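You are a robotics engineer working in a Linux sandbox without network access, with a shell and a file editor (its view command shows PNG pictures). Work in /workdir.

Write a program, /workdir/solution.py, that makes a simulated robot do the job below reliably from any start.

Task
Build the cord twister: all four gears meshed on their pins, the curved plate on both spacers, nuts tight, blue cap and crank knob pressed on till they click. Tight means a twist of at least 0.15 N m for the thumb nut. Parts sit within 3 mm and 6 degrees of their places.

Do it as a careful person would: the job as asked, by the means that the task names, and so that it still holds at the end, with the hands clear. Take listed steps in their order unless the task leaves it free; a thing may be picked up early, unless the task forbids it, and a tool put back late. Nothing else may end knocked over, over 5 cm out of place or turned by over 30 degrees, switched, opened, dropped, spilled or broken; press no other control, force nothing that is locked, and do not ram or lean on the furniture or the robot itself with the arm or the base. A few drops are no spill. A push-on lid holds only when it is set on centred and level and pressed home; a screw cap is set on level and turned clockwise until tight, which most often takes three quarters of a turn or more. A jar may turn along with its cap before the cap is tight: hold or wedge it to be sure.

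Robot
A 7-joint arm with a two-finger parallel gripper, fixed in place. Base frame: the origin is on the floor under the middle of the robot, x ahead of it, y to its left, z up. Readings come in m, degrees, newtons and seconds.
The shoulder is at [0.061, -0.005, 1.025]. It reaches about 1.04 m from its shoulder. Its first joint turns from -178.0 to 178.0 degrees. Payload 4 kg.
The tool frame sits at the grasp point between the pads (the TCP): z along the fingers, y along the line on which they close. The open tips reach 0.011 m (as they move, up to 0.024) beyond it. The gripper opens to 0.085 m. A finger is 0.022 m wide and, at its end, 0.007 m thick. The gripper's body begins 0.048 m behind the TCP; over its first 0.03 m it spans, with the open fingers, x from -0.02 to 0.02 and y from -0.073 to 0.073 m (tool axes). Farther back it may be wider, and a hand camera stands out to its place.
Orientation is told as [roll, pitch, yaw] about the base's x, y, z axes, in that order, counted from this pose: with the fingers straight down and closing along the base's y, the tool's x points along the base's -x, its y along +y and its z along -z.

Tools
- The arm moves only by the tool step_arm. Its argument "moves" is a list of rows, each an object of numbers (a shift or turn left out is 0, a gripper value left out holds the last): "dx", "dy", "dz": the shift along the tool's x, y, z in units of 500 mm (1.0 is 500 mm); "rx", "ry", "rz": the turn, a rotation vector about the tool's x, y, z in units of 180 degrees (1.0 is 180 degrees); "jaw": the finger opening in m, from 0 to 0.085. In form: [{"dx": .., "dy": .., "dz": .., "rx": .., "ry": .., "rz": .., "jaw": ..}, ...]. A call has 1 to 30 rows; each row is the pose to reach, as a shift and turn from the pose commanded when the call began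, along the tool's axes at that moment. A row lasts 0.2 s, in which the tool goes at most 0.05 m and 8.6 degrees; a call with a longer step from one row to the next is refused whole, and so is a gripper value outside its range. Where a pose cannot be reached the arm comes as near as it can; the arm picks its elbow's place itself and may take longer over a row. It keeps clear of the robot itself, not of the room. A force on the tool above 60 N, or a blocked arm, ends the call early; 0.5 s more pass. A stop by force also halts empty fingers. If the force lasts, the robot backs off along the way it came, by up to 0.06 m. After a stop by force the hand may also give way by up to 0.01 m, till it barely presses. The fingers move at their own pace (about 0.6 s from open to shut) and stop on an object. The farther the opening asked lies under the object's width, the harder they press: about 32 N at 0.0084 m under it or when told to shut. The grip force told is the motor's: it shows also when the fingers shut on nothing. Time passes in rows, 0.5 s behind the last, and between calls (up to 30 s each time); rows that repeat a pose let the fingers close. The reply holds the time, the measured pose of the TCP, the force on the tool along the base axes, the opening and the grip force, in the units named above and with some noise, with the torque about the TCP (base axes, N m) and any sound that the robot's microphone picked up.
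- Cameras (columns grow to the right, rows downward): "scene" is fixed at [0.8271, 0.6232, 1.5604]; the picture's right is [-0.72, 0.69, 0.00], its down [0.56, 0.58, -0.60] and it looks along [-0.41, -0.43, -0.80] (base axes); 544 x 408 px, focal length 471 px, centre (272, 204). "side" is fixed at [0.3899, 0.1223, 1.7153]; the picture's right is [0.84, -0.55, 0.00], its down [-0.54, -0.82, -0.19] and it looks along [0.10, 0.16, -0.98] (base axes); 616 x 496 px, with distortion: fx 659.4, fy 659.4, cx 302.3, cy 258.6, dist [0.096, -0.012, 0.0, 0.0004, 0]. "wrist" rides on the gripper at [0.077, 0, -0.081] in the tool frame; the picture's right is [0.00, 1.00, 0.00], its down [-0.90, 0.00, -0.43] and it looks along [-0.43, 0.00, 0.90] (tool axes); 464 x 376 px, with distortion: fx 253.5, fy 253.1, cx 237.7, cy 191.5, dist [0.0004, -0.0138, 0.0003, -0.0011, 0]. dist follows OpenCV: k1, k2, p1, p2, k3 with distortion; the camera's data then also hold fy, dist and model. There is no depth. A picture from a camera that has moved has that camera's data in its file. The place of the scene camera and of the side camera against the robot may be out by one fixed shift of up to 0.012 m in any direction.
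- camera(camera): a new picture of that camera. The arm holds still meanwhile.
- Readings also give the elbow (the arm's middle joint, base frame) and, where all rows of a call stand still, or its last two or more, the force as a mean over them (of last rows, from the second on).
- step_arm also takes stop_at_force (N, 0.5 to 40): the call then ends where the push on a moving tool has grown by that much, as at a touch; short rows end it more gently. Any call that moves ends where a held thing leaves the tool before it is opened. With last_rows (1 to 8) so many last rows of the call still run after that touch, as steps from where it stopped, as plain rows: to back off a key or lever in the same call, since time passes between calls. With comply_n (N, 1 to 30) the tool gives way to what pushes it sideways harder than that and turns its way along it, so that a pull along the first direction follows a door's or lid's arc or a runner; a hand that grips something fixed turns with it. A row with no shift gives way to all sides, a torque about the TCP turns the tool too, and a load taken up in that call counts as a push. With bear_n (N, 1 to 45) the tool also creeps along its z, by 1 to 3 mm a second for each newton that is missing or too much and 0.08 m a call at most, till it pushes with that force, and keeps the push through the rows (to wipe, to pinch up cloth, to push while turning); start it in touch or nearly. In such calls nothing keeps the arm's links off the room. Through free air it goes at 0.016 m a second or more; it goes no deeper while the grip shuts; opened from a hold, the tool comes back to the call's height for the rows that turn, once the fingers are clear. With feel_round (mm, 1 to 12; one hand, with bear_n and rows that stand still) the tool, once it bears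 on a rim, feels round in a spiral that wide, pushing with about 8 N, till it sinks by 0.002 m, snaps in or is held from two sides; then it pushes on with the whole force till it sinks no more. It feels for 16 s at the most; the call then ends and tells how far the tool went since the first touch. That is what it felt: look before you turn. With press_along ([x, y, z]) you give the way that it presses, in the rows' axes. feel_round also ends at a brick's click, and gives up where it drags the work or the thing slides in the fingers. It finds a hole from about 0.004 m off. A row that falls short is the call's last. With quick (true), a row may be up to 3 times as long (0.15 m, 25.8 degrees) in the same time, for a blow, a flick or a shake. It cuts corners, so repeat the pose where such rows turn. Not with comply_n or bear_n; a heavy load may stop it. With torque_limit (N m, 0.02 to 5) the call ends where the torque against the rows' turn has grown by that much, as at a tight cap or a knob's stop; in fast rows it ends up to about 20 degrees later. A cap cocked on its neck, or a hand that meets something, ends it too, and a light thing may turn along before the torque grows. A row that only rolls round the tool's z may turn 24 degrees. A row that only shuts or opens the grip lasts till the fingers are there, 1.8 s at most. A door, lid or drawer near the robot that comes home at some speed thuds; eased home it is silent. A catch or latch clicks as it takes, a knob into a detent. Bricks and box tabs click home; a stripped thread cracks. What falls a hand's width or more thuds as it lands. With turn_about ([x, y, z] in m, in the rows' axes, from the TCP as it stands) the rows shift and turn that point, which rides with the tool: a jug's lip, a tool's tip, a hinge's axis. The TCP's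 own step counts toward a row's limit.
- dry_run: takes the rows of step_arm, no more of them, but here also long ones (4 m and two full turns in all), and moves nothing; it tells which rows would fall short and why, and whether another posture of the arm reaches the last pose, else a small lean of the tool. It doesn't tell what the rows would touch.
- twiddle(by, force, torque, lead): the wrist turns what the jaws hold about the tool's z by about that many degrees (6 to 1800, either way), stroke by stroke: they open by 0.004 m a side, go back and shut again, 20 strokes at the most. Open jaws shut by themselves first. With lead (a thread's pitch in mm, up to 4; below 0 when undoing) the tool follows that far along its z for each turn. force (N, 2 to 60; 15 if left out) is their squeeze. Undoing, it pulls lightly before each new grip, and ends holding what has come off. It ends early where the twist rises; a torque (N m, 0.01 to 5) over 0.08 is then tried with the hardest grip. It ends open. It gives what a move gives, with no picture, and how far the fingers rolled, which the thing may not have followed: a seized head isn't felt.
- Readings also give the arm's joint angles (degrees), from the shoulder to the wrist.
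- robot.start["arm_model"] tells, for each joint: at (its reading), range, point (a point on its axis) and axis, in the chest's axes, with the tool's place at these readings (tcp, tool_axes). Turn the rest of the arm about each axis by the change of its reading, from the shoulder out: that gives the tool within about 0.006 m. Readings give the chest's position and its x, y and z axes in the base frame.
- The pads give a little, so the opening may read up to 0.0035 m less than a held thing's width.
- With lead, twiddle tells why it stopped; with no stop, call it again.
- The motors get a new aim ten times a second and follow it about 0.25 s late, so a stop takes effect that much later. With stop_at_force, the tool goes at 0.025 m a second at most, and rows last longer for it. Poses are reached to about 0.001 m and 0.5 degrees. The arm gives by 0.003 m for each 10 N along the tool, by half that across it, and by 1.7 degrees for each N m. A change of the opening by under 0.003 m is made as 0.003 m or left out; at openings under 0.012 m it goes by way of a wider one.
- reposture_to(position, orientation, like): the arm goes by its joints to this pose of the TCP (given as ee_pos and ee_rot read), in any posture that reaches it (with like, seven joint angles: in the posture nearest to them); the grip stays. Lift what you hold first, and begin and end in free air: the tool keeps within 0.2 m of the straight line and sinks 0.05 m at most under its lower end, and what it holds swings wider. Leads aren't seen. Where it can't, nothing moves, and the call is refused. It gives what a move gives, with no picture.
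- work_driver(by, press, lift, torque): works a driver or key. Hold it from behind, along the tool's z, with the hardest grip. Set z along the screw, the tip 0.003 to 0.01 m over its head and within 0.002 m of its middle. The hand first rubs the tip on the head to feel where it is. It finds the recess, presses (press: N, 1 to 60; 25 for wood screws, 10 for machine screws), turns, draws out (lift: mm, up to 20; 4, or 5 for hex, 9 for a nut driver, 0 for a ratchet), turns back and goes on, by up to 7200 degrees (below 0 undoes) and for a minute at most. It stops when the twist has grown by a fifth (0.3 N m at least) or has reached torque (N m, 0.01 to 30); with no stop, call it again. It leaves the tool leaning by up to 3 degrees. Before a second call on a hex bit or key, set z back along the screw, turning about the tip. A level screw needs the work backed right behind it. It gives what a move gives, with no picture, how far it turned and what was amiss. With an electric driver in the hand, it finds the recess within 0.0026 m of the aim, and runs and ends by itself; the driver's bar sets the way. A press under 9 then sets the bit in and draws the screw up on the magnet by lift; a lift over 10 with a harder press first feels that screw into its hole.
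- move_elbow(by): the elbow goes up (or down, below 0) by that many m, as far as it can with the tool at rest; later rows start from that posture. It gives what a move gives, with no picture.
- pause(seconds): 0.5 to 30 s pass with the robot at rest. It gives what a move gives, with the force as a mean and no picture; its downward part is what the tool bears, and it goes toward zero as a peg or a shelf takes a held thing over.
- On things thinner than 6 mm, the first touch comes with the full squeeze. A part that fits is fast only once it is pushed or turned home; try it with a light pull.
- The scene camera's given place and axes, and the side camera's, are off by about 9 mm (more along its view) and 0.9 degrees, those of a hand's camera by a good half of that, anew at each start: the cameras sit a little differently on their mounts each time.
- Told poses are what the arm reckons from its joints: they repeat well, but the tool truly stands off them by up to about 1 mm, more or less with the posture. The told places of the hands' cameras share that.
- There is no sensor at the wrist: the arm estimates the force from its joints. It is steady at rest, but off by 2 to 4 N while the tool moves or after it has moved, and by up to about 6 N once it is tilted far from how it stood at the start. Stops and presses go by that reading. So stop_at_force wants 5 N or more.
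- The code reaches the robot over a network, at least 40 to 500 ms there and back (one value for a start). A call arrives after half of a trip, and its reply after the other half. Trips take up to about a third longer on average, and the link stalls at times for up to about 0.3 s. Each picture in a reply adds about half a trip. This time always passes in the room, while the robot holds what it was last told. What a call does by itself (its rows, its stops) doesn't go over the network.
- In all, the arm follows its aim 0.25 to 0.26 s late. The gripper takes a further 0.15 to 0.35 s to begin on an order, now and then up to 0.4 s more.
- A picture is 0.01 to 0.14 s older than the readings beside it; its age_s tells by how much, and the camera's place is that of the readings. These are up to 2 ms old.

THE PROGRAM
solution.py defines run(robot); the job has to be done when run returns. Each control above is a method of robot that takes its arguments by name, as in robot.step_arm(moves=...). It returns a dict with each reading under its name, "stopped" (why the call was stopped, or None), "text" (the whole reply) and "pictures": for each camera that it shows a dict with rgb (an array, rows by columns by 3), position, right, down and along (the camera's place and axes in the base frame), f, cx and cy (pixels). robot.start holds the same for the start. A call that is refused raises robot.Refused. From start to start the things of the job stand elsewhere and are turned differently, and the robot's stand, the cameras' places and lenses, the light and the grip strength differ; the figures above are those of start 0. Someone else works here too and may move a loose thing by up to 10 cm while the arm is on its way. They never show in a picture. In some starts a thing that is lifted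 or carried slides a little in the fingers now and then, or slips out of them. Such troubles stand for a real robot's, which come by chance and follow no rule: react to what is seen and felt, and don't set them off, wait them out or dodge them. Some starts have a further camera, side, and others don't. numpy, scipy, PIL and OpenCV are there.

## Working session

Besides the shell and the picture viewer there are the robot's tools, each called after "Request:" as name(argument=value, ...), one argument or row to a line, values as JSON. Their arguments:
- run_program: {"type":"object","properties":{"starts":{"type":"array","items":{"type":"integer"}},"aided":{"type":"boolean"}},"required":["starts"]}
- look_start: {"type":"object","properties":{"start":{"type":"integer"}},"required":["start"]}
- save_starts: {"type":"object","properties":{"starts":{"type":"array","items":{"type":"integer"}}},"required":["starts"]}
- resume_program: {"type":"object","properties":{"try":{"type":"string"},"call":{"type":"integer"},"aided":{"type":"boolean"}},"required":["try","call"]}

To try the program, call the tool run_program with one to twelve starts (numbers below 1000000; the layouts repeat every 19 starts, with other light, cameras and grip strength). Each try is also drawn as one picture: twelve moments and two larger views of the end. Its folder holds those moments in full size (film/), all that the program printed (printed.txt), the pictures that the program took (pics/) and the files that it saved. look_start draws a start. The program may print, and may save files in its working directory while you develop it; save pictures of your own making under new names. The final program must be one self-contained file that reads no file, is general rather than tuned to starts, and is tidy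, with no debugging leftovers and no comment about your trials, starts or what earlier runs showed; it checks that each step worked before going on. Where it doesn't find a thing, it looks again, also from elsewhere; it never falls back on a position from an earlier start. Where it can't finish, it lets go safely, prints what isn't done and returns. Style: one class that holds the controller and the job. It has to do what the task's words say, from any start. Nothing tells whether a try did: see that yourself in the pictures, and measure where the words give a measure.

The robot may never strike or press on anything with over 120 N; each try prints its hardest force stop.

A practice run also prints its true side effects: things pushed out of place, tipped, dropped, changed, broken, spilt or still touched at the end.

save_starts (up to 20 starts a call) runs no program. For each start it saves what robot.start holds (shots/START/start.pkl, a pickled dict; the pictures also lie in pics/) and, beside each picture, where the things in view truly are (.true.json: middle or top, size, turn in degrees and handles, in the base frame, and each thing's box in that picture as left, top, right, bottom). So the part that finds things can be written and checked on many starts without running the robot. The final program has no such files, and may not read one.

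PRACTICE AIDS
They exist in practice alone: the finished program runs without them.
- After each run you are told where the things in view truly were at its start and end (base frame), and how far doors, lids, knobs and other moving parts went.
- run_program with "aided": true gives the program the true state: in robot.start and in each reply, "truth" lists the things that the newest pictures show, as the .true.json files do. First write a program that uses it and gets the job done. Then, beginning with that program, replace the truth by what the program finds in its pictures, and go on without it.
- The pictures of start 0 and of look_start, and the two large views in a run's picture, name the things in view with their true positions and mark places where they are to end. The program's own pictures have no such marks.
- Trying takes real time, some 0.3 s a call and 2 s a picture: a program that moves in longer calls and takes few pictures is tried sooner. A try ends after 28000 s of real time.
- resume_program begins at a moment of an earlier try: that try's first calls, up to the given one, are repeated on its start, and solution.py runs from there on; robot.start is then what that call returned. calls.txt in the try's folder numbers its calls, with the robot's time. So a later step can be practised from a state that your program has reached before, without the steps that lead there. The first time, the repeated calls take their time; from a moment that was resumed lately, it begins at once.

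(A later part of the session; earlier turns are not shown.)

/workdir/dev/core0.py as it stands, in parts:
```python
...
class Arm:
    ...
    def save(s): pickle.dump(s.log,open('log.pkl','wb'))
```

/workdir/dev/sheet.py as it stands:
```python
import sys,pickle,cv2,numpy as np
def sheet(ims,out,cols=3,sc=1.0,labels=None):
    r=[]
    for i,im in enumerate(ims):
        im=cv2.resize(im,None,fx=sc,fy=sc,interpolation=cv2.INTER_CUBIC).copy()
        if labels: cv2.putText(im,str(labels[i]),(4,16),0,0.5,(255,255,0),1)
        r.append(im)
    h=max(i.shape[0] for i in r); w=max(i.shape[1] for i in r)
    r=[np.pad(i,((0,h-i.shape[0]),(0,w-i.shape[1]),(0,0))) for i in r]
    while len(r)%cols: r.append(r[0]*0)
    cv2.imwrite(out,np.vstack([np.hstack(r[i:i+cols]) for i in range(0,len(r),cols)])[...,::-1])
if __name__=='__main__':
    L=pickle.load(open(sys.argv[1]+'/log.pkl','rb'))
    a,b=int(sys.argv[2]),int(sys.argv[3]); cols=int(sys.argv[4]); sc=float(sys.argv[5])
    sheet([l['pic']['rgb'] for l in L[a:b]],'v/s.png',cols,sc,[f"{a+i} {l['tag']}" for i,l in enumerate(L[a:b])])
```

View /workdir/v/s.png

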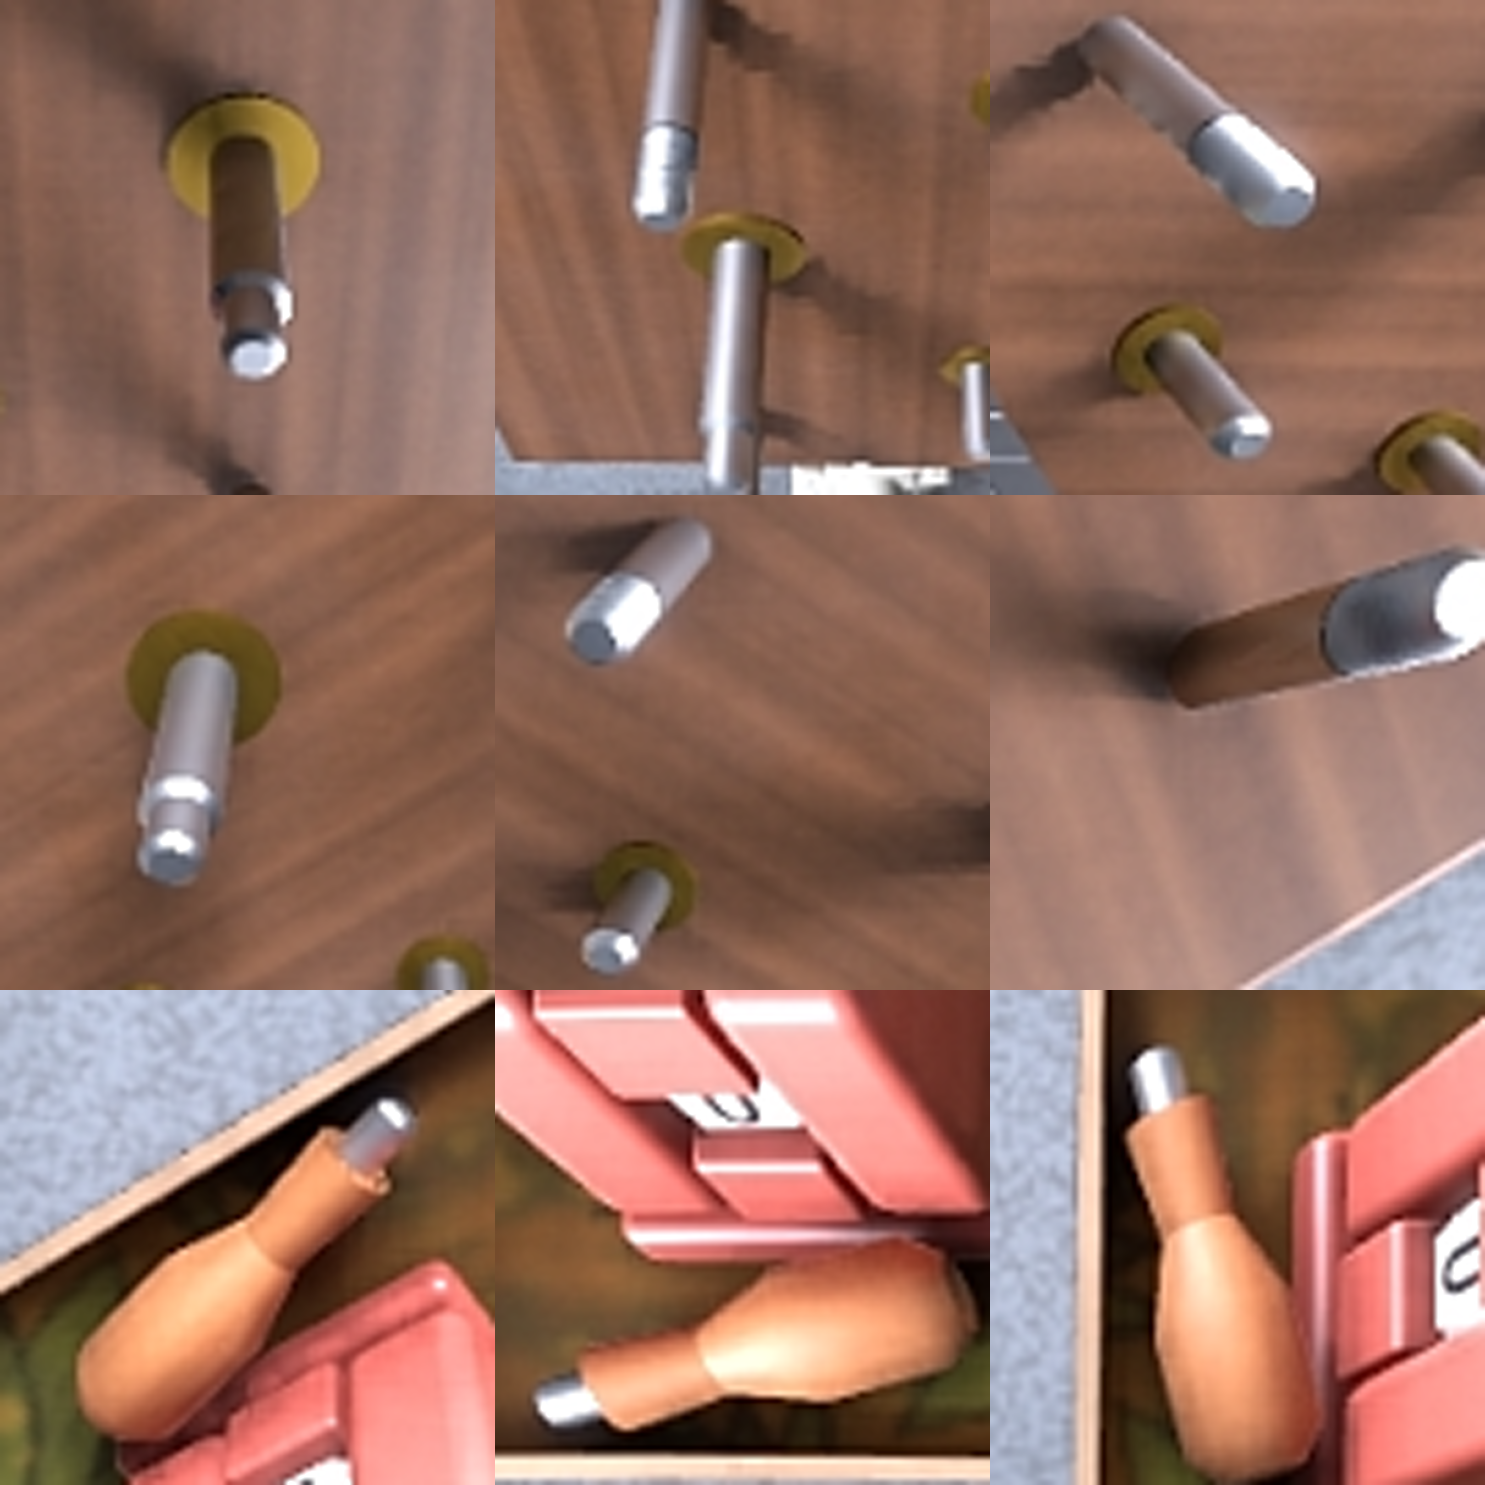

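```bash
cd /workdir; mkdir -p src; cat > src/a_geom.py <<'E'
"""Builds the cord twister from its loose parts.

The parts are found with the wrist camera by fitting their known shapes to the edges in its
pictures.  Each one is set upright if need be, taken from above, and put on its pin by feel.
Lengths are in metres and angles in degrees; shapes are written in millimetres.
"""
from types import SimpleNamespace as Record

import cv2
import numpy as np
from scipy import ndimage
from scipy.spatial.transform import Rotation

MM = 0.001
UP = np.array([0.0, 0.0, 1.0])
TOOL_DOWN = np.diag([-1.0, 1.0, -1.0])


# ---------------------------------------------------------------- frames

def unit(v):
    v = np.asarray(v, float)
    return v / np.maximum(np.linalg.norm(v, axis=-1, keepdims=True), 1e-12)


def wrap(angle, period=360.0):
    return (angle + period / 2) % period - period / 2


def turn(vector):
    """Rotation matrix of a rotation vector in degrees."""
    return cv2.Rodrigues(np.radians(np.asarray(vector, float)))[0]


def turn_vector(matrix):
    return Rotation.from_matrix(matrix[:3, :3]).as_rotvec(degrees=True)


def frame(position=(0, 0, 0), axes=None):
    pose = np.eye(4)
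    pose[:3, 3] = position
    if axes is not None:
        pose[:3, :3] = axes
    return pose


def spin(angle):
    return frame(axes=turn([0, 0, angle]))


def inverse(pose):
    return frame(-pose[:3, :3].T @ pose[:3, 3], pose[:3, :3].T)


def apply(pose, points):
    return np.asarray(points, float) @ pose[:3, :3].T + pose[:3, 3]


def shifted(pose, by):
    return frame(pose[:3, 3] + by, pose[:3, :3])


def nudged(pose, step):
    """The pose moved in its own axes by six numbers: millimetres, then degrees."""
    return pose @ frame(np.asarray(step[:3]) * MM, turn(step[3:6]))


def heading(v):
    return np.degrees(np.arctan2(v[1], v[0]))


def direction(angle):
    return np.array([np.cos(np.radians(angle)), np.sin(np.radians(angle)), 0.0])


def angle_between(a, b):
    return np.degrees(np.arccos(np.clip(unit(a) @ unit(b), -1, 1)))


def tilt_of(pose):
    return angle_between(pose[:3, 2], UP)


def swing(a, b):
    """The least rotation that takes direction a to direction b."""
    axis = np.cross(a, b)
    if np.linalg.norm(axis) < 1e-9:
        axis = np.cross(a, [1.0, 0.3, 0.1])
    return turn(unit(axis) * angle_between(a, b))


def tool_axes(yaw, lean=0.0):
    """Fingers down; a positive lean swings the fingertips toward the camera's side."""
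    return turn([0, 0, yaw]) @ TOOL_DOWN @ turn([0, lean, 0])

E
cat > src/b_shape.py <<'E'

# ---------------------------------------------------------------- shapes

def circle(radius, z, centre=(0.0, 0.0), gap=1.2 * MM):
    """Points on a level circle, with their tangents."""
    a = np.linspace(0, 2 * np.pi, max(10, int(2 * np.pi * radius / gap)), endpoint=False)
    c, s = np.cos(a), np.sin(a)
    return np.c_[centre[0] + radius * c, centre[1] + radius * s, z + 0 * a, -s, c, 0 * a]


def segment(a, b, gap=1.2 * MM):
    """Points on a straight line, with their tangents."""
    a, b = np.asarray(a, float), np.asarray(b, float)
    n = max(1, int(round(np.linalg.norm(b - a) / gap)))
    t = (np.arange(n)[:, None] + 0.5) / n
    return np.c_[a + t * (b - a), np.tile(unit(b - a), (n, 1))]


def lathe(profile, rims=(), at=(0, 0), sides=True):
    """A turned solid from (radius, height) pairs, with the circles that show as edges."""
    profile, at = np.array(profile, float) * MM, np.array(at, float) * MM
    edges = [circle(r * MM, z * MM, at) for r, z in rims]
    return Record(profile=profile, at=at, sides=sides, outline=None,
                  low=profile[0, 1], high=profile[-1, 1], edges=edges)


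def prism(outline, low, high, holes=(), gap=1.2, foot=True):
    """An upright solid from its outline and its (x, y, radius) holes."""
    outline, low, high = np.array(outline, float) * MM, low * MM, high * MM
    edges = [circle(r * MM, high, (x * MM, y * MM)) for x, y, r in holes]
    for z in (high, low) if foot else (high,):
        edges += [segment([*a, z], [*b, z], gap * MM)
                  for a, b in zip(outline, np.roll(outline, -1, 0))]
    cell, corner = 0.2 * MM, outline.min(0) - MM
    size = np.ceil((outline.max(0) + MM - corner) / cell).astype(int)
    mask = np.zeros(size[::-1], np.uint8)
    cv2.fillPoly(mask, [np.round((outline - corner) / cell).astype(np.int32)], 1)
    inward = cv2.distanceTransform(mask, cv2.DIST_L2, 3) * cell
    return Record(outline=outline, low=low, high=high, edges=edges, inward=inward,
                  corner=corner, cell=cell)


def toothed(count, flank):
    """Outline of a gear with a tooth along x, from (radius, half width) pairs up one flank."""
    flank = np.array(flank, float)
    half = np.arcsin(flank[:, 1] / flank[:, 0])
    angles = np.r_[-half, half[::-1]] + 2 * np.pi / count * np.arange(count)[:, None]
    radii = np.r_[flank[:, 0], flank[::-1, 0]]
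    return np.c_[(radii * np.cos(angles)).ravel(), (radii * np.sin(angles)).ravel()]


def box_outline(length, width, at=(0, 0)):
    return np.array([[-1, -1], [1, -1], [1, 1], [-1, 1]]) * [length / 2, width / 2] + at


def inside(solids, points, margin=0.0):
    """Which points lie in the solids, deeper than the margin."""
    hit = np.zeros(points.shape[:-1], bool)
    z = points[..., 2]
    for solid in solids:
        near = (z > solid.low + margin) & (z < solid.high - margin)
        p = points[near]
        if solid.outline is None:
            radius = np.interp(p[:, 2], solid.profile[:, 1], solid.profile[:, 0])
            hit[near] |= np.hypot(*(p[:, :2] - solid.at).T) < radius - margin
        else:
            i = np.round((p[:, :2] - solid.corner) / solid.cell).astype(int)
            i = np.clip(i, 0, np.array(solid.inward.shape[::-1]) - 1)
            hit[near] |= solid.inward[i[:, 1], i[:, 0]] > max(margin, 0)
    return hit


RAY_STEPS = np.r_[0.8, 1.6, 2.6, np.arange(4, 50, 2.0)] * MM


def visible_edges(solids, eye):
    """Edge points and tangents (n x 6) that an eye sees, all in the shape's own frame."""
    edges = []
    for solid in solids:
        edges += solid.edges
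        if solid.outline is None and solid.sides:
            away = eye[:2] - solid.at
            for (r0, z0), (r1, z1) in zip(solid.profile, solid.profile[1:]):
                if z1 - z0 < 0.5 * MM:
                    continue
                cosine = (r0 + (r1 - r0) / (z1 - z0) * (eye[2] - z0)) / (np.hypot(*away) + 1e-9)
                for side in (-1, 1) if abs(cosine) < 1 else ():
                    e = direction(heading(away) + side * np.degrees(np.arccos(cosine)))[:2]
                    edges.append(segment([*(solid.at + r0 * e), z0], [*(solid.at + r1 * e), z1]))
    edges = np.vstack(edges)
    return edges[~hidden(solids, edges[:, :3], eye)]


def hidden(solids, points, eye):
    rays = points[:, None] + RAY_STEPS[:, None] * unit(eye - points)[:, None]
    return inside(solids, rays, 0.3 * MM).any(1)

E
cat > src/c_vision.py <<'E'

# ---------------------------------------------------------------- pictures

def make_view(picture):
    """A picture with its lens and its told place."""
    axes = np.c_[picture["right"], picture["down"], picture["along"]]
    told = frame(picture["position"], Rotation.from_matrix(axes).as_matrix())
    return Record(rgb=np.asarray(picture["rgb"], np.float32), told=told, pose=told, free=None,
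                  focal=np.array([picture["f"], picture.get("fy", picture["f"])]),
                  centre=np.array([picture["cx"], picture["cy"]]) - 0.5,
                  lens=np.array(picture.get("dist", np.zeros(5)), float))


def pixels(view, local):
    """Pixels of points that are given in the camera's frame."""
    depth = np.maximum(local[..., 2], 0.005)
    x, y = np.clip(local[..., 0] / depth, -1.6, 1.6), np.clip(local[..., 1] / depth, -1.6, 1.6)
    k1, k2, p1, p2, k3 = view.lens
    r2 = x * x + y * y
    gain = 1 + r2 * (k1 + r2 * (k2 + r2 * k3))
    u = x * gain + 2 * p1 * x * y + p2 * (r2 + 2 * x * x)
    v = y * gain + p1 * (r2 + 2 * y * y) + 2 * p2 * x * y
    return np.stack([u, v], -1) * view.focal + view.centre


def project(view, points):
    return pixels(view, apply(inverse(view.pose), points))


def sample(image, uv, border=cv2.BORDER_REPLICATE):
    """The image at the pixels uv (rows x columns x 2)."""
    return cv2.remap(image, uv.astype(np.float32), None, cv2.INTER_LINEAR, borderMode=border)


def in_sight(view, uv, margin=2):
    """Which pixels lie in the picture and are not covered by the fingers."""
    size = np.array(view.rgb.shape[1::-1])
    seen = ((uv > margin) & (uv < size - 1 - margin)).all(-1)
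    if view.free is not None:
        i = np.clip(np.round(uv).astype(int), 0, size - 1)
        seen &= view.free[i[..., 1], i[..., 0]]
    return seen


def trace(view, local, edges):
    """Pixels and unit normals of edge points; local is the shape's pose seen from the camera."""
    points = apply(local, edges[:, :3])
    uv = pixels(view, points)
    along = pixels(view, points + 0.1 * MM * edges[:, 3:] @ local[:3, :3].T) - uv
    return uv, unit(along) @ [[0, 1], [-1, 0]]


def seek_edges(view, uv, normal, reach):
    """Offset along each normal of the best edge within reach, and that edge's contrast."""
    offsets = np.arange(-np.ceil(reach) - 1.5, np.ceil(reach) + 1.6, 0.5)
    spots = uv[:, None] + offsets[:, None] * normal[:, None]
    side = (normal @ [[0, 0.7], [-0.7, 0]])[:, None]
    colour = (sample(view.rgb, spots + side) + sample(view.rgb, spots - side)) / 2
    change = np.linalg.norm(colour[:, 4:] - colour[:, :-4], axis=2)
    offsets, mid = offsets[3:-3], change[:, 1:-1]
    contrast = mid / (colour.mean((1, 2))[:, None] + 40)
    peak = (mid >= change[:, :-2]) & (mid >= change[:, 2:])
    merit = peak * np.sqrt(contrast) * np.exp(-0.5 * (offsets / (0.7 * reach)) ** 2)
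    rows, best = np.arange(len(uv)), merit.argmax(1)
    left, top, right = (change[rows, best + k] for k in range(3))
    fine = np.clip(0.25 * (right - left) / np.maximum(2 * top - left - right, 1e-6), -0.25, 0.25)
    return offsets[best] + fine, contrast[rows, best] * peak[rows, best]


def fit_edges(layout, values, sigma, reaches=(5, 3.5, 2.5, 2, 1.5, 1.5), prior=None):
    """Adjusts the values until the shapes' edges lie on the pictures' edges.

    layout(values) lists (view, solids, pose of the solids seen from the camera).  sigma holds
    the values near the prior.  Returns the values and, for each entry, the share of edge
    points that found an edge.
    """
    values, sigma = np.array(values, float), np.asarray(sigma, float)
    prior = values.copy() if prior is None else np.asarray(prior, float)
    for reach in reaches:
        entries = layout(values)
        moved = [layout(values + 0.02 * row) for row in np.eye(len(values))]
        normal_matrix, gradient = np.diag(1 / sigma ** 2), (prior - values) / sigma ** 2
        shares = []
        for k, (view, solids, local) in enumerate(entries):
            edges = visible_edges(solids, inverse(local)[:3, 3])
            uv, normal = trace(view, local, edges)
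            seen = in_sight(view, uv)
            if seen.sum() < 8:
                shares.append(np.nan)
                continue
            edges, uv, normal = edges[seen], uv[seen], normal[seen]
            offset, contrast = seek_edges(view, uv, normal, reach)
            slope = np.zeros((len(uv), len(values)))
            for j, other in enumerate(moved):
                if not np.array_equal(other[k][2], local):
                    step = pixels(view, apply(other[k][2], edges[:, :3])) - uv
                    slope[:, j] = (step * normal).sum(1) / 0.02
            trust = contrast ** 2 / (contrast ** 2 + 0.13 ** 2)
            weight = trust / (1 + (offset / (0.4 * reach)) ** 2)
            normal_matrix += slope.T @ (slope * weight[:, None])
            gradient += slope.T @ (weight * offset)
            shares.append(np.mean(trust * np.exp(-0.5 * (offset / 0.7) ** 2)))
        values += 1.3 * np.linalg.solve(normal_matrix, gradient)
    return values, np.array(shares)

E
cat > dev/lib.py <<'E'
import sys,glob,pickle,json,time
sys.path.insert(0,'/workdir/dev')
from sheet import sheet
for _f in sorted(glob.glob('/workdir/src/[a-w]_*.py')): exec(compile(open(_f).read(),_f,'exec'))
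np.set_printoptions(precision=2,suppress=True,linewidth=170)
def overlay(view,items,sc=4,pad=12,box=None):
    P=[]
    for solids,local in items:
        e=visible_edges(solids,inverse(local)[:3,3]); uv,n=trace(view,local,e); P.append(uv[in_sight(view,uv,0)])
    uv=np.vstack(P)
    if box is None:
        if not len(uv): return np.zeros((10,10,3),np.uint8)
        lo=np.maximum(uv.min(0)-pad,0).astype(int); hi=(uv.max(0)+pad).astype(int)
    else: lo,hi=np.array(box[:2]),np.array(box[2:])
    im=view.rgb[lo[1]:hi[1],lo[0]:hi[0]].clip(0,255).astype(np.uint8)
    if sc>20: sc=sc/max(im.shape[:2])
    im=cv2.resize(im,None,fx=sc,fy=sc,interpolation=cv2.INTER_CUBIC)
    for q in ((uv-lo+0.5)*sc-0.5): cv2.circle(im,tuple(np.round(q).astype(int).tolist()),1,(0,255,0),-1)
    return im
def shapefit(build,g0,gs,layout,v0,vs,reaches=(4,3,2,2,1.5,1.5,1.5,1.2,1.2,1.2)):
    """joint fit of shape numbers g (nearest-edge derivative) and layout values"""
    from scipy.spatial import cKDTree
    g=np.array(g0,float); v=np.array(v0,float); x0=np.r_[g,v]; sig=np.r_[gs,vs]; n=len(g)
    for reach in reaches:
        S=build(g); SS=[build(g+0.05*r) for r in np.eye(n)]; E=layout(v); M=[layout(v+0.02*r) for r in np.eye(len(v))]
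        H=np.diag(1/sig**2); b=(x0-np.r_[g,v])/sig**2; sh=[]
        for k,(view,_,local) in enumerate(E):
            eye=inverse(local)[:3,3]; e=visible_edges(S,eye); uv,nm=trace(view,local,e); ok=in_sight(view,uv); e,uv,nm=e[ok],uv[ok],nm[ok]
            if len(e)<5: continue
            off,con=seek_edges(view,uv,nm,reach); J=np.zeros((len(e),len(sig)))
            for j in range(n):
                e2=visible_edges(SS[j],eye); d,i=cKDTree(e2[:,:3]).query(e[:,:3]); dd=e2[i,:3]-e[:,:3]; tt=unit(e[:,3:]+e2[i,3:]); dd-=tt*(dd*tt).sum(1)[:,None]
                dd[np.linalg.norm(dd,axis=1)>0.12*MM]=0
                J[:,j]=((pixels(view,apply(local,e[:,:3]+dd))-uv)*nm).sum(1)/0.05
            for j,o in enumerate(M):
                if not np.array_equal(o[k][2],local): J[:,n+j]=((pixels(view,apply(o[k][2],e[:,:3]))-uv)*nm).sum(1)/0.02
            tr=con**2/(con**2+0.13**2); w=tr/(1+(off/(0.4*reach))**2)
            H+=J.T@(J*w[:,None]); b+=J.T@(w*off); sh.append(np.mean(tr*np.exp(-.5*(off/.7)**2)))
        d=1.2*np.linalg.solve(H,b); g+=d[:n]; v+=d[n:]
    return g,v,np.array(sh)
def load(r): return [l for l in pickle.load(open(f'/workdir/runs/{r}/log.pkl','rb'))]
E
cat > dev/t2.py <<'E'
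from lib import *
L=load('004_start0'); V=[make_view(l['pic']) for l in L[:10]]
B0=frame([0.525,0.383,0.779],turn([0,0,-45]))
top=[prism(box_outline(160,124),-16,0,gap=3,foot=False)]
def lay(x):
    return [(v,top,inverse(nudged(v.told,x[:6]))@nudged(B0,x[6:12])) for v in V]
x,sh=fit_edges(lay,np.zeros(12),[5,5,5,1,1,1,5,5,5,1,1,2],reaches=(14,12,10,8,6,5,4,3,2,2,1.5,1.5))
print(x,sh); np.save('dev/x0.npy',x)
def build(g):
    ay,R,sx,sy,hs,hp,ha,w1,w2,ln,wd,hsh,ang,hth,hw,rp,rs,ra=g
    S=[prism(box_outline(ln,wd),-16,0,gap=3,foot=False)]
    S.append(lathe([(w1,0),(w1,hw)],[(w1,hw)],(0,ay)))
    S.append(lathe([(ra,hw),(ra,hsh-1),(3,hsh),(3,ha-1),(2,ha)],[(2,ha),(3,ha-1),(ra,hsh-1)],(0,ay)))
    for a in (90-ang,90,90+ang):
        at=direction(a)[:2]*R+[0,ay]
        S+=[lathe([(w2,0),(w2,hw)],[(w2,hw)],at),lathe([(rp,hw),(rp,hp-1),(rp-1,hp)],[(rp-1,hp),(rp,hp-1)],at)]
    for s in(-1,1): S.append(lathe([(rs,0),(rs,hs-1),(rs-1,hs)],[(rs,0),(rs,hth),(rs-1,hs),(rs,hs-1)],(s*sx,sy)))
    return S
g0=[-8,51,54,-8,33,20,39,8.5,6,160,124,31,45,22,1,2.5,3,4]
S=build(g0)
sheet([overlay(v,[(S,l)],sc=2.4) for v,_,l in [lay(x)[i] for i in (1,3,5,8)]],'v/s.png',2)
E
python3 dev/t2.py
```

```text
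[ 8.37  1.43 -1.49  0.42 -0.74 -0.11  0.22  1.16  2.11 -0.02  0.03 -1.02] [0.73 0.84 0.52 0.76 0.71 0.63 0.83 0.8  0.76 0.71]
```

View /workdir/v/s.png

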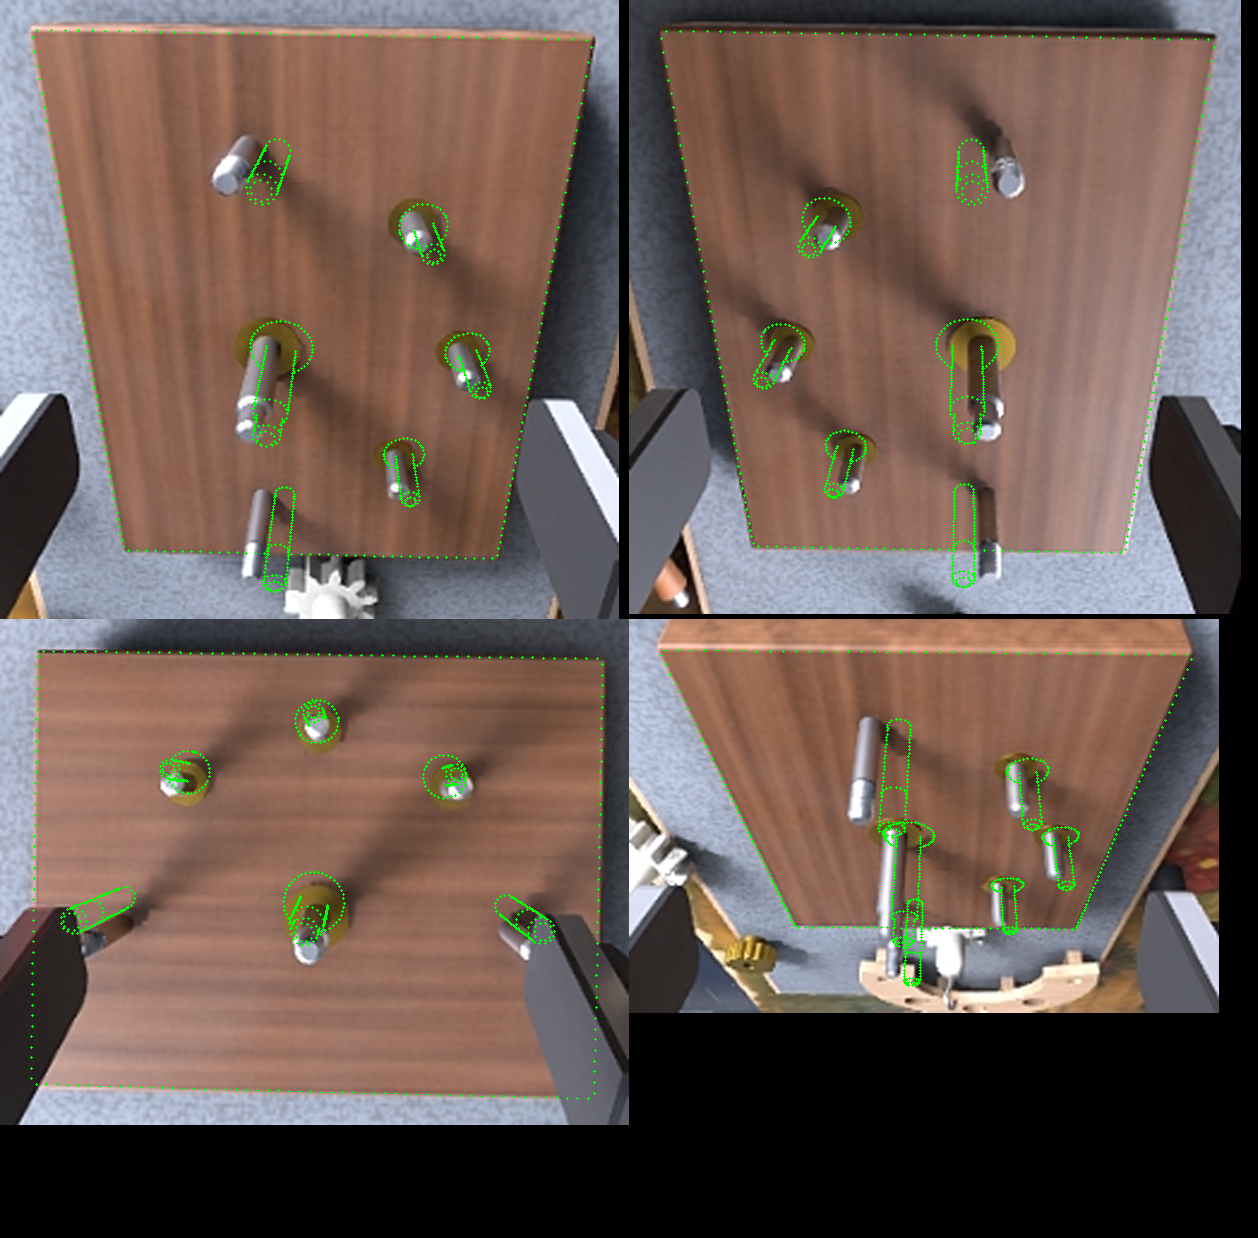

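```bash
cd /workdir; cat >> dev/lib.py <<'E'
def rough_free():
    m=np.ones((376,464),np.uint8)
    cv2.fillPoly(m,[np.array([(0,376),(0,290),(40,285),(90,225),(150,225),(150,290),(105,376)]),np.array([(464,376),(464,290),(415,285),(360,225),(305,225),(305,290),(350,376)])],0)
    return m>0
E
cat > dev/t2.py <<'E'
from lib import *
L=load('004_start0'); V=[make_view(l['pic']) for l in L[:10]]
for v in V: v.free=rough_free()
B0=frame([0.525,0.383,0.779],turn([0,0,-45])); x=np.load('dev/x0.npy')
def lay(x):
    return [(v,None,inverse(nudged(nudged(v.told,x[:6]),x[12+6*i:18+6*i]))@nudged(B0,x[6:12])) for i,v in enumerate(V)]
names='ay,R,sx,sy,hs,hp,ha,w1,w2,ln,wd,hsh,ang,hth,hw,rp,rs,ra'.split(',')
def build(g):
    ay,R,sx,sy,hs,hp,ha,w1,w2,ln,wd,hsh,ang,hth,hw,rp,rs,ra=g
    S=[prism(box_outline(ln,wd),-16,0,gap=3,foot=False)]
    S.append(lathe([(w1,0),(w1,hw)],[(w1,hw)],(0,ay)))
    S.append(lathe([(ra,hw),(ra,hsh-1),(3,hsh),(3,ha-1),(2,ha)],[(2,ha),(3,ha-1),(ra,hsh-1)],(0,ay)))
    for a in (90-ang,90,90+ang):
        at=direction(a)[:2]*R+[0,ay]
        S+=[lathe([(w2,0),(w2,hw)],[(w2,hw)],at),lathe([(rp,hw),(rp,hp-1),(rp-1,hp)],[(rp-1,hp),(rp,hp-1)],at)]
    for s in(-1,1): S.append(lathe([(rs,0),(rs,hs-1),(rs-1,hs)],[(rs,0),(rs,hth),(rs-1,hs),(rs,hs-1)],(s*sx,sy)))
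    return S
g=[-12,53,54,-16,31,16,38,8.5,6,160,124,31,45,21,1,2.5,3,4]
x=np.r_[x,np.zeros(60)]
for it in range(2):
    g,x,sh=shapefit(build,g,[3]*len(g),lay,x,[5,5,5,1,1,1,5,5,5,1,1,2]+[.3,.3,.3,.05,.05,.05]*10)
    print(dict(zip(names,np.round(g,2).tolist())),x[:12],sh)
print(x[12:].reshape(-1,6))
S=build(g); np.save('dev/x1.npy',x)
sheet([overlay(v,[(S,l)],sc=2.4) for v,_,l in [lay(x)[i] for i in (1,3,2,8)]],'v/s.png',2)
E
time python3 dev/t2.py
```

```text
{'ay': -12.01, 'R': 51.74, 'sx': 53.93, 'sy': -14.89, 'hs': 30.07, 'hp': 15.98, 'ha': 37.14, 'w1': 9.05, 'w2': 6.07, 'ln': 157.72, 'wd': 121.84, 'hsh': 29.27, 'ang': 45.08, 'hth': 20.38, 'hw': 0.38, 'rp': 2.9, 'rs': 2.96, 'ra': 3.97} [ 6.86  2.01  0.92  0.51 -0.36 -0.47  0.19  1.18  2.31 -0.05  0.09 -0.49] [0.77 0.75 0.73 0.73 0.76 0.73 0.69 0.71 0.67 0.72]
{'ay': -11.98, 'R': 51.6, 'sx': 53.77, 'sy': -14.84, 'hs': 29.98, 'hp': 15.96, 'ha': 37.06, 'w1': 9.03, 'w2': 6.05, 'ln': 157.29, 'wd': 121.52, 'hsh': 29.2, 'ang': 45.07, 'hth': 20.31, 'hw': 0.39, 'rp': 2.89, 'rs': 2.95, 'ra': 3.96} [ 6.81  2.08  1.37  0.52 -0.35 -0.48  0.18  1.17  2.3  -0.04  0.09 -0.48] [0.77 0.75 0.73 0.73 0.76 0.73 0.69 0.71 0.67 0.72]
[[ 0.07 -0.   -0.03 -0.   -0.02 -0.01]
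 [ 0.01 -0.15 -0.05  0.02 -0.02  0.07]
 [-0.07  0.33  0.15 -0.05 -0.02 -0.02]
 [ 0.12 -0.08  0.1   0.01  0.03 -0.01]
 [ 0.33 -0.05 -0.18  0.03  0.01 -0.05]
 [-0.49 -0.19  0.22  0.01 -0.05 -0.02]
 [-0.1   0.12  0.14  0.02  0.01  0.01]
 [-0.26 -0.04 -0.21 -0.03  0.01 -0.01]
 [ 0.08  0.13  0.06 -0.02 -0.    0.04]
 [ 0.3  -0.07 -0.2   0.02  0.04 -0.01]]
real	0m18.612s
user	0m34.923s
sys	0m0.222s
```

View /workdir/v/s.png

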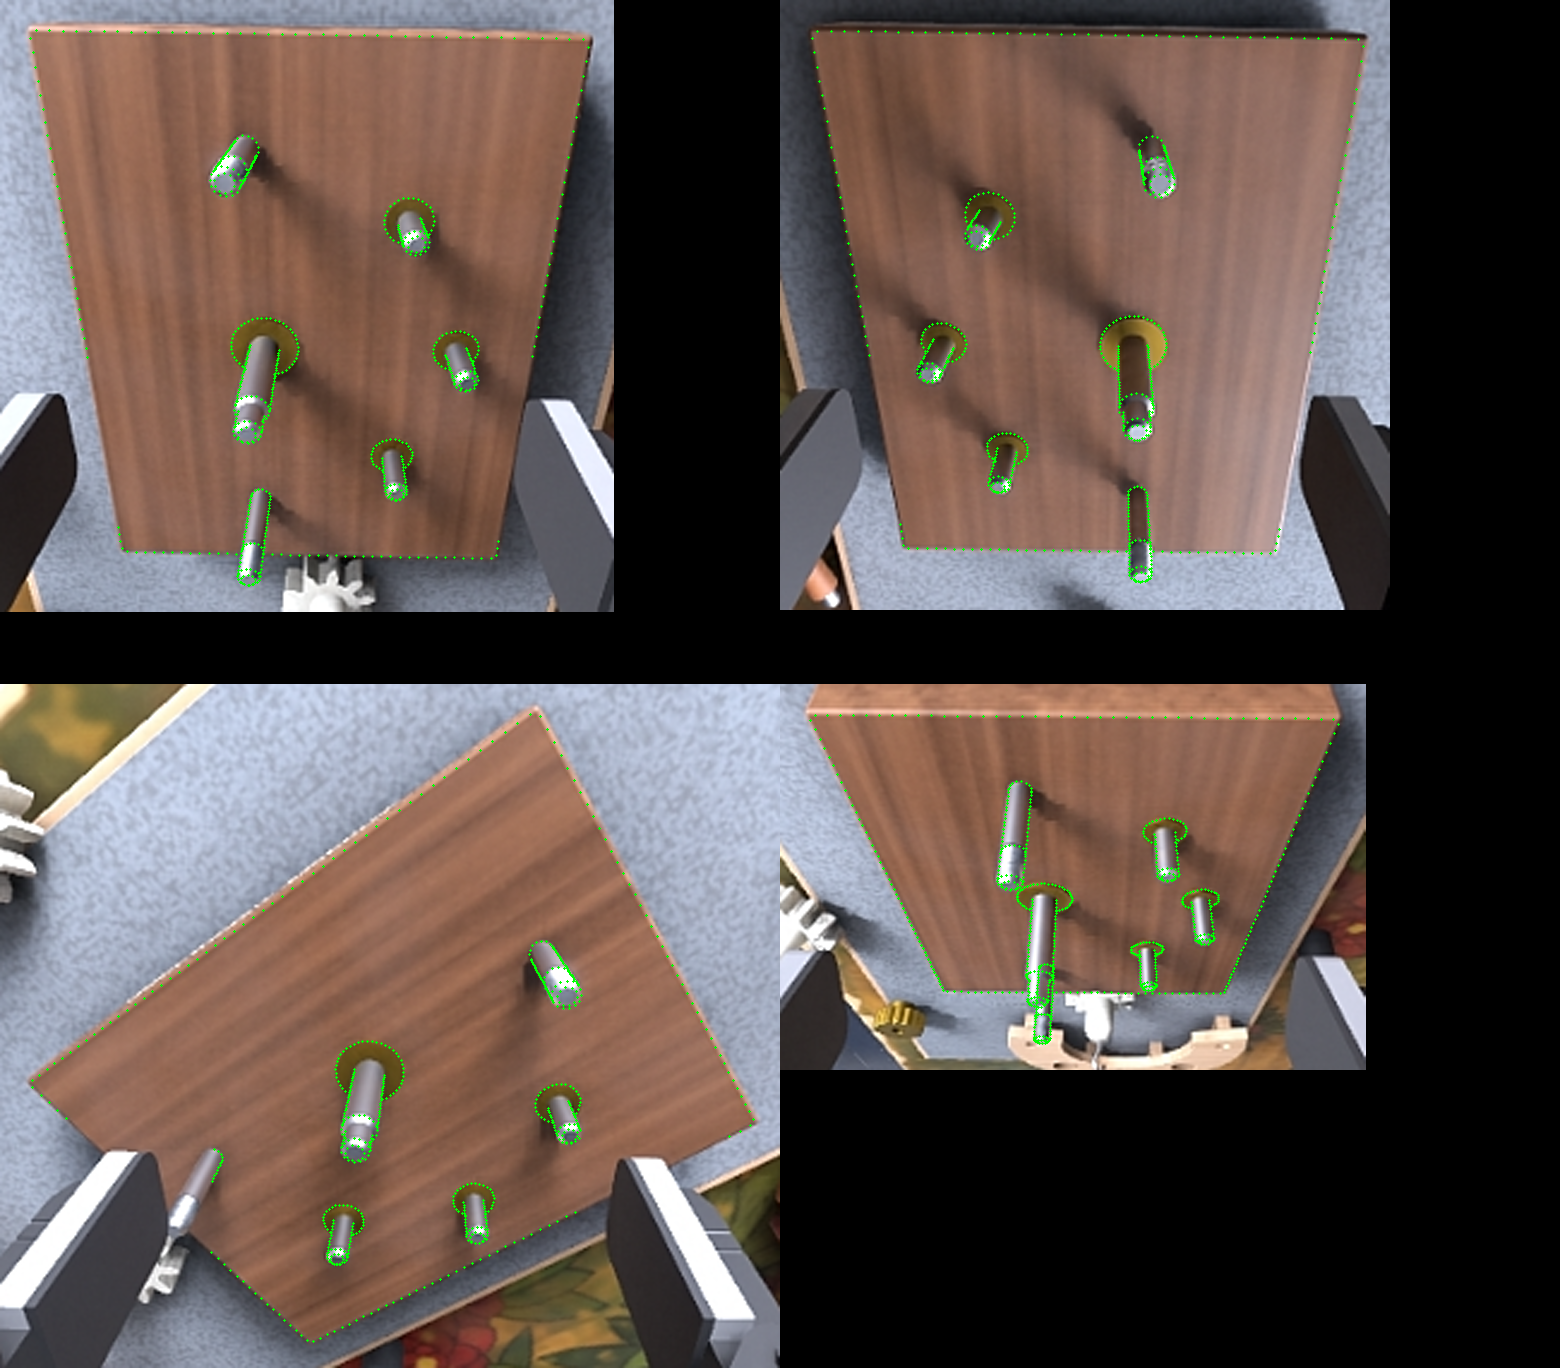

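```bash
cd /workdir; python3 - <<'E'
s=open('src/b_shape.py').read()
s=s.replace('''    return Record(outline=outline, low=low, high=high, edges=edges, inward=inward,
                  corner=corner, cell=cell)
''','''    return Record(outline=outline, low=low, high=high, edges=edges, inward=inward,
                  corner=corner, cell=cell, bevel=0.0)


def slab(outline, low, high, bevel):
    """A prism with rounded top edges, which show clearly only where they are its horizon."""
    solid = prism(outline, low, high - bevel)
    solid.edges, solid.bevel = [], bevel * MM
    return solid
''')
s=s.replace('''    edges = np.vstack(edges)
    return edges[~hidden''','''        elif solid.outline is not None and solid.bevel:
            for a, b in zip(solid.outline, np.roll(solid.outline, -1, 0)):
                a, b = np.r_[a, solid.high], np.r_[b, solid.high]
                along = unit(b - a)
                out = np.cross(along, UP)
                if (eye - a) @ out < -5 * MM:
                    shift = solid.bevel * (unit(np.cross(along, eye - a)) - out)
                    edges.append(segment(a + shift + 3 * MM * along, b + shift - 3 * MM * along,
                                         2.5 * MM))
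    edges = np.vstack(edges)
    return edges[~hidden''')
open('src/b_shape.py','w').write(s)
s=open('dev/t2.py').read()
s=s.replace("S=[prism(box_outline(ln,wd),-16,0,gap=3,foot=False)]","S=[slab(box_outline(160,124),-16,wd,ln)]").replace("g=[-12,53,54,-16,31,16,38,8.5,6,160,124,31,45,21,1,2.5,3,4]","g=[-12,51.6,53.8,-14.8,30,16,37,9,6,2,0,29.2,45,20.3,.4,2.9,3,4]").replace("[3]*len(g)","[3]*10+[.001]+[3]*7").replace("x=np.r_[x,np.zeros(60)]","x=np.load('dev/x1.npy')").replace("x[12:].reshape(-1,6))","x[12:].reshape(-1,6).std(0))").replace("range(2)","range(3)").replace("    g,x,sh=","    x[12:]=0; g,x,sh=")
open('dev/t2.py','w').write(s)
E
export OMP_NUM_THREADS=1; python3 dev/t2.py
cat > dev/t3.py <<'E'
from lib import *
L=load('004_start0'); x1=np.load('dev/x1.npy')
def views(idx):
    V=[make_view(L[i]['pic']) for i in idx]
    for v in V: v.free=rough_free(); v.pose=nudged(v.told,x1[:6])
    return V
ims=[]
def do(name,idx,P0,build,g,names,lock=(),spins=(0,),pre=(9,7,5,4,3,2)):
    V=views(idx); n=len(V); S=build(g); best=None
    for sp in spins:
        P=P0@spin(sp)
        x,sh=fit_edges(lambda x:[(v,S,inverse(v.pose)@nudged(P,x)) for v in V],np.zeros(6),[3,3,.01,.01,.01,10],reaches=pre)
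        if best is None or np.nanmean(sh)>best[0]: best=np.nanmean(sh),nudged(P,x)
    P=best[1]
    lay=lambda x:[(v,None,inverse(nudged(v.pose,np.r_[x[6+3*i:9+3*i],0,0,0]))@nudged(P,x[:6])) for i,v in enumerate(V)]
    g,x,sh=shapefit(build,g,[.001 if i in lock else 1.5 for i in range(len(g))],lay,np.zeros(6+3*n),[3,3,1,.01,.01,10]+[.25]*3*n)
    Q=nudged(P,x[:6]); print(name,dict(zip(names.split(),np.round(g,2).tolist())),Q[:3,3]*1000,round(heading(Q[:3,0]),1),sh)
    S=build(g); ims.extend([overlay(v,[(S,l)],sc=400) for v,_,l in lay(x)][:4])
def red(g):
    r0,w0,w1,rt,w2,h,hub,H,b,cr,ca,ch=g
    return [prism(toothed(24,[(r0,w0),(36,w1),(rt,w2)]),0,h,[(*(direction(ca)[:2]*cr),ch)],gap=2),lathe([(hub,h),(hub,H)],[(hub,h),(hub,H),(b,H)])]
def hook(g):
    r0,w0,w1,rt,w2,h,hub,H,H2,r2=g
    return [prism(toothed(10,[(r0,w0),(15,w1),(rt,w2)]),0,h,gap=2),lathe([(hub,h),(hub,H),(r2,H2)],[(hub,H),(r2,H2)])]
def spacer(g): r,h,b=g; return [lathe([(r,0),(r,h)],[(r,0),(r,h),(b,h)])]
def cap(g): r,h,r2,h2,H=g; return [lathe([(r,0),(r,h),(r2,h2),(0,H)],[(r,0),(r,h)])]
def nut(g):
    r0,rt,z0,h,b,c=g; a=np.arange(32)*np.pi/16; r=np.tile([rt,r0],16)
    return [prism(np.c_[r*np.cos(a),r*np.sin(a)],z0,h,[(0,0,b)],gap=2),lathe([(c,0),(c,z0)],[(c,0)])]
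if __name__=='__main__':
    do('red',[10,11,12,13],frame([.4425,.6015,.759],turn([0,0,-62])),red,[32.3,2.8,2.1,38.7,1,8,10,28,4.3,25,0,3.2],'r0 w0 w1 rt w2 h hub H b cr ca ch',spins=np.arange(0,360,15))
    do('hook',[14,15,16,17],frame([.738,.176,.75],turn([0,0,-89])),hook,[11.3,2,2,17.7,.8,8,6,24,28,3],'r0 w0 w1 rt w2 h hub H H2 r2',spins=(0,18))
    do('spacer',[18,19,20,21],frame([.416,.482,.759]),spacer,[8.5,14,3.5],'r h b')
    do('cap',[22,23,24,25],frame([.295,.455,.759]),cap,[9.5,12,5,14.2,15],'r h r2 h2 H')
    sheet(ims,'v/s.png',4)
    do('nut',[26,27,28,29],frame([.56,.204,.759]),nut,[12.3,13.5,4,14,3.5,7],'r0 rt z0 h b c',spins=(0,7,14))
    sheet(ims,'v/s.png',4)
E
time python3 dev/t3.py
```

```text
{'ay': -12.01, 'R': 52.25, 'sx': 54.47, 'sy': -14.93, 'hs': 30.18, 'hp': 15.82, 'ha': 37.34, 'w1': 9.15, 'w2': 6.14, 'ln': 1.47, 'wd': 0.0, 'hsh': 29.37, 'ang': 45.1, 'hth': 20.41, 'hw': 0.12, 'rp': 2.92, 'rs': 2.99, 'ra': 4.0} [ 6.95  2.13 -0.88  0.61 -0.37 -0.43  0.19  1.08  2.54  0.05  0.09 -0.52] [0.75 0.74 0.73 0.72 0.74 0.74 0.7  0.72 0.67 0.7 ]
{'ay': -12.01, 'R': 52.25, 'sx': 54.47, 'sy': -14.92, 'hs': 30.19, 'hp': 15.82, 'ha': 37.34, 'w1': 9.15, 'w2': 6.14, 'ln': 1.45, 'wd': 0.0, 'hsh': 29.38, 'ang': 45.1, 'hth': 20.43, 'hw': 0.11, 'rp': 2.92, 'rs': 2.99, 'ra': 4.01} [ 6.96  2.13 -0.91  0.61 -0.37 -0.42  0.18  1.08  2.55  0.05  0.09 -0.53] [0.75 0.74 0.73 0.72 0.74 0.74 0.7  0.72 0.67 0.7 ]
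{'ay': -12.01, 'R': 52.25, 'sx': 54.47, 'sy': -14.92, 'hs': 30.19, 'hp': 15.82, 'ha': 37.34, 'w1': 9.15, 'w2': 6.14, 'ln': 1.45, 'wd': 0.0, 'hsh': 29.38, 'ang': 45.1, 'hth': 20.43, 'hw': 0.11, 'rp': 2.92, 'rs': 2.99, 'ra': 4.01} [ 6.96  2.12 -0.91  0.61 -0.37 -0.42  0.18  1.08  2.55  0.05  0.09 -0.53] [0.75 0.74 0.73 0.72 0.74 0.74 0.7  0.72 0.67 0.7 ]
[0.23 0.15 0.13 0.02 0.02 0.02]
red {'r0': 32.77, 'w0': 3.01, 'w1': 2.21, 'rt': 39.07, 'w2': 0.93, 'h': 9.94, 'hub': 11.09, 'H': 28.23, 'b': 4.24, 'cr': 24.38, 'ca': -0.02, 'ch': 1.81} [444.04 601.62 759.63] -17.4 [0.76 0.76 0.67 0.77]
hook {'r0': 11.64, 'w0': 2.03, 'w1': 2.15, 'rt': 17.96, 'w2': 0.94, 'h': 9.32, 'hub': 7.01, 'H': 24.47, 'H2': 29.14, 'r2': 4.1} [739.4  175.68 750.41] -89.9 [0.69 0.72 0.64 0.74]
spacer {'r': 8.58, 'h': 14.23, 'b': 3.36} [417.09 482.77 759.19] -0.1 [0.88 0.88 0.86 0.84]
cap {'r': 9.62, 'h': 12.19, 'r2': 5.0, 'h2': 14.2, 'H': 15.0} [296.78 455.64 759.45] -0.1 [0.72 0.8  0.64 0.84]
nut {'r0': 11.89, 'rt': 13.74, 'z0': 5.11, 'h': 14.15, 'b': 3.38, 'c': 7.57} [561.37 204.   759.34] 8.2 [0.78 0.79 0.71 0.76]
real	0m4.975s
user	0m4.899s
sys	0m0.068s
```

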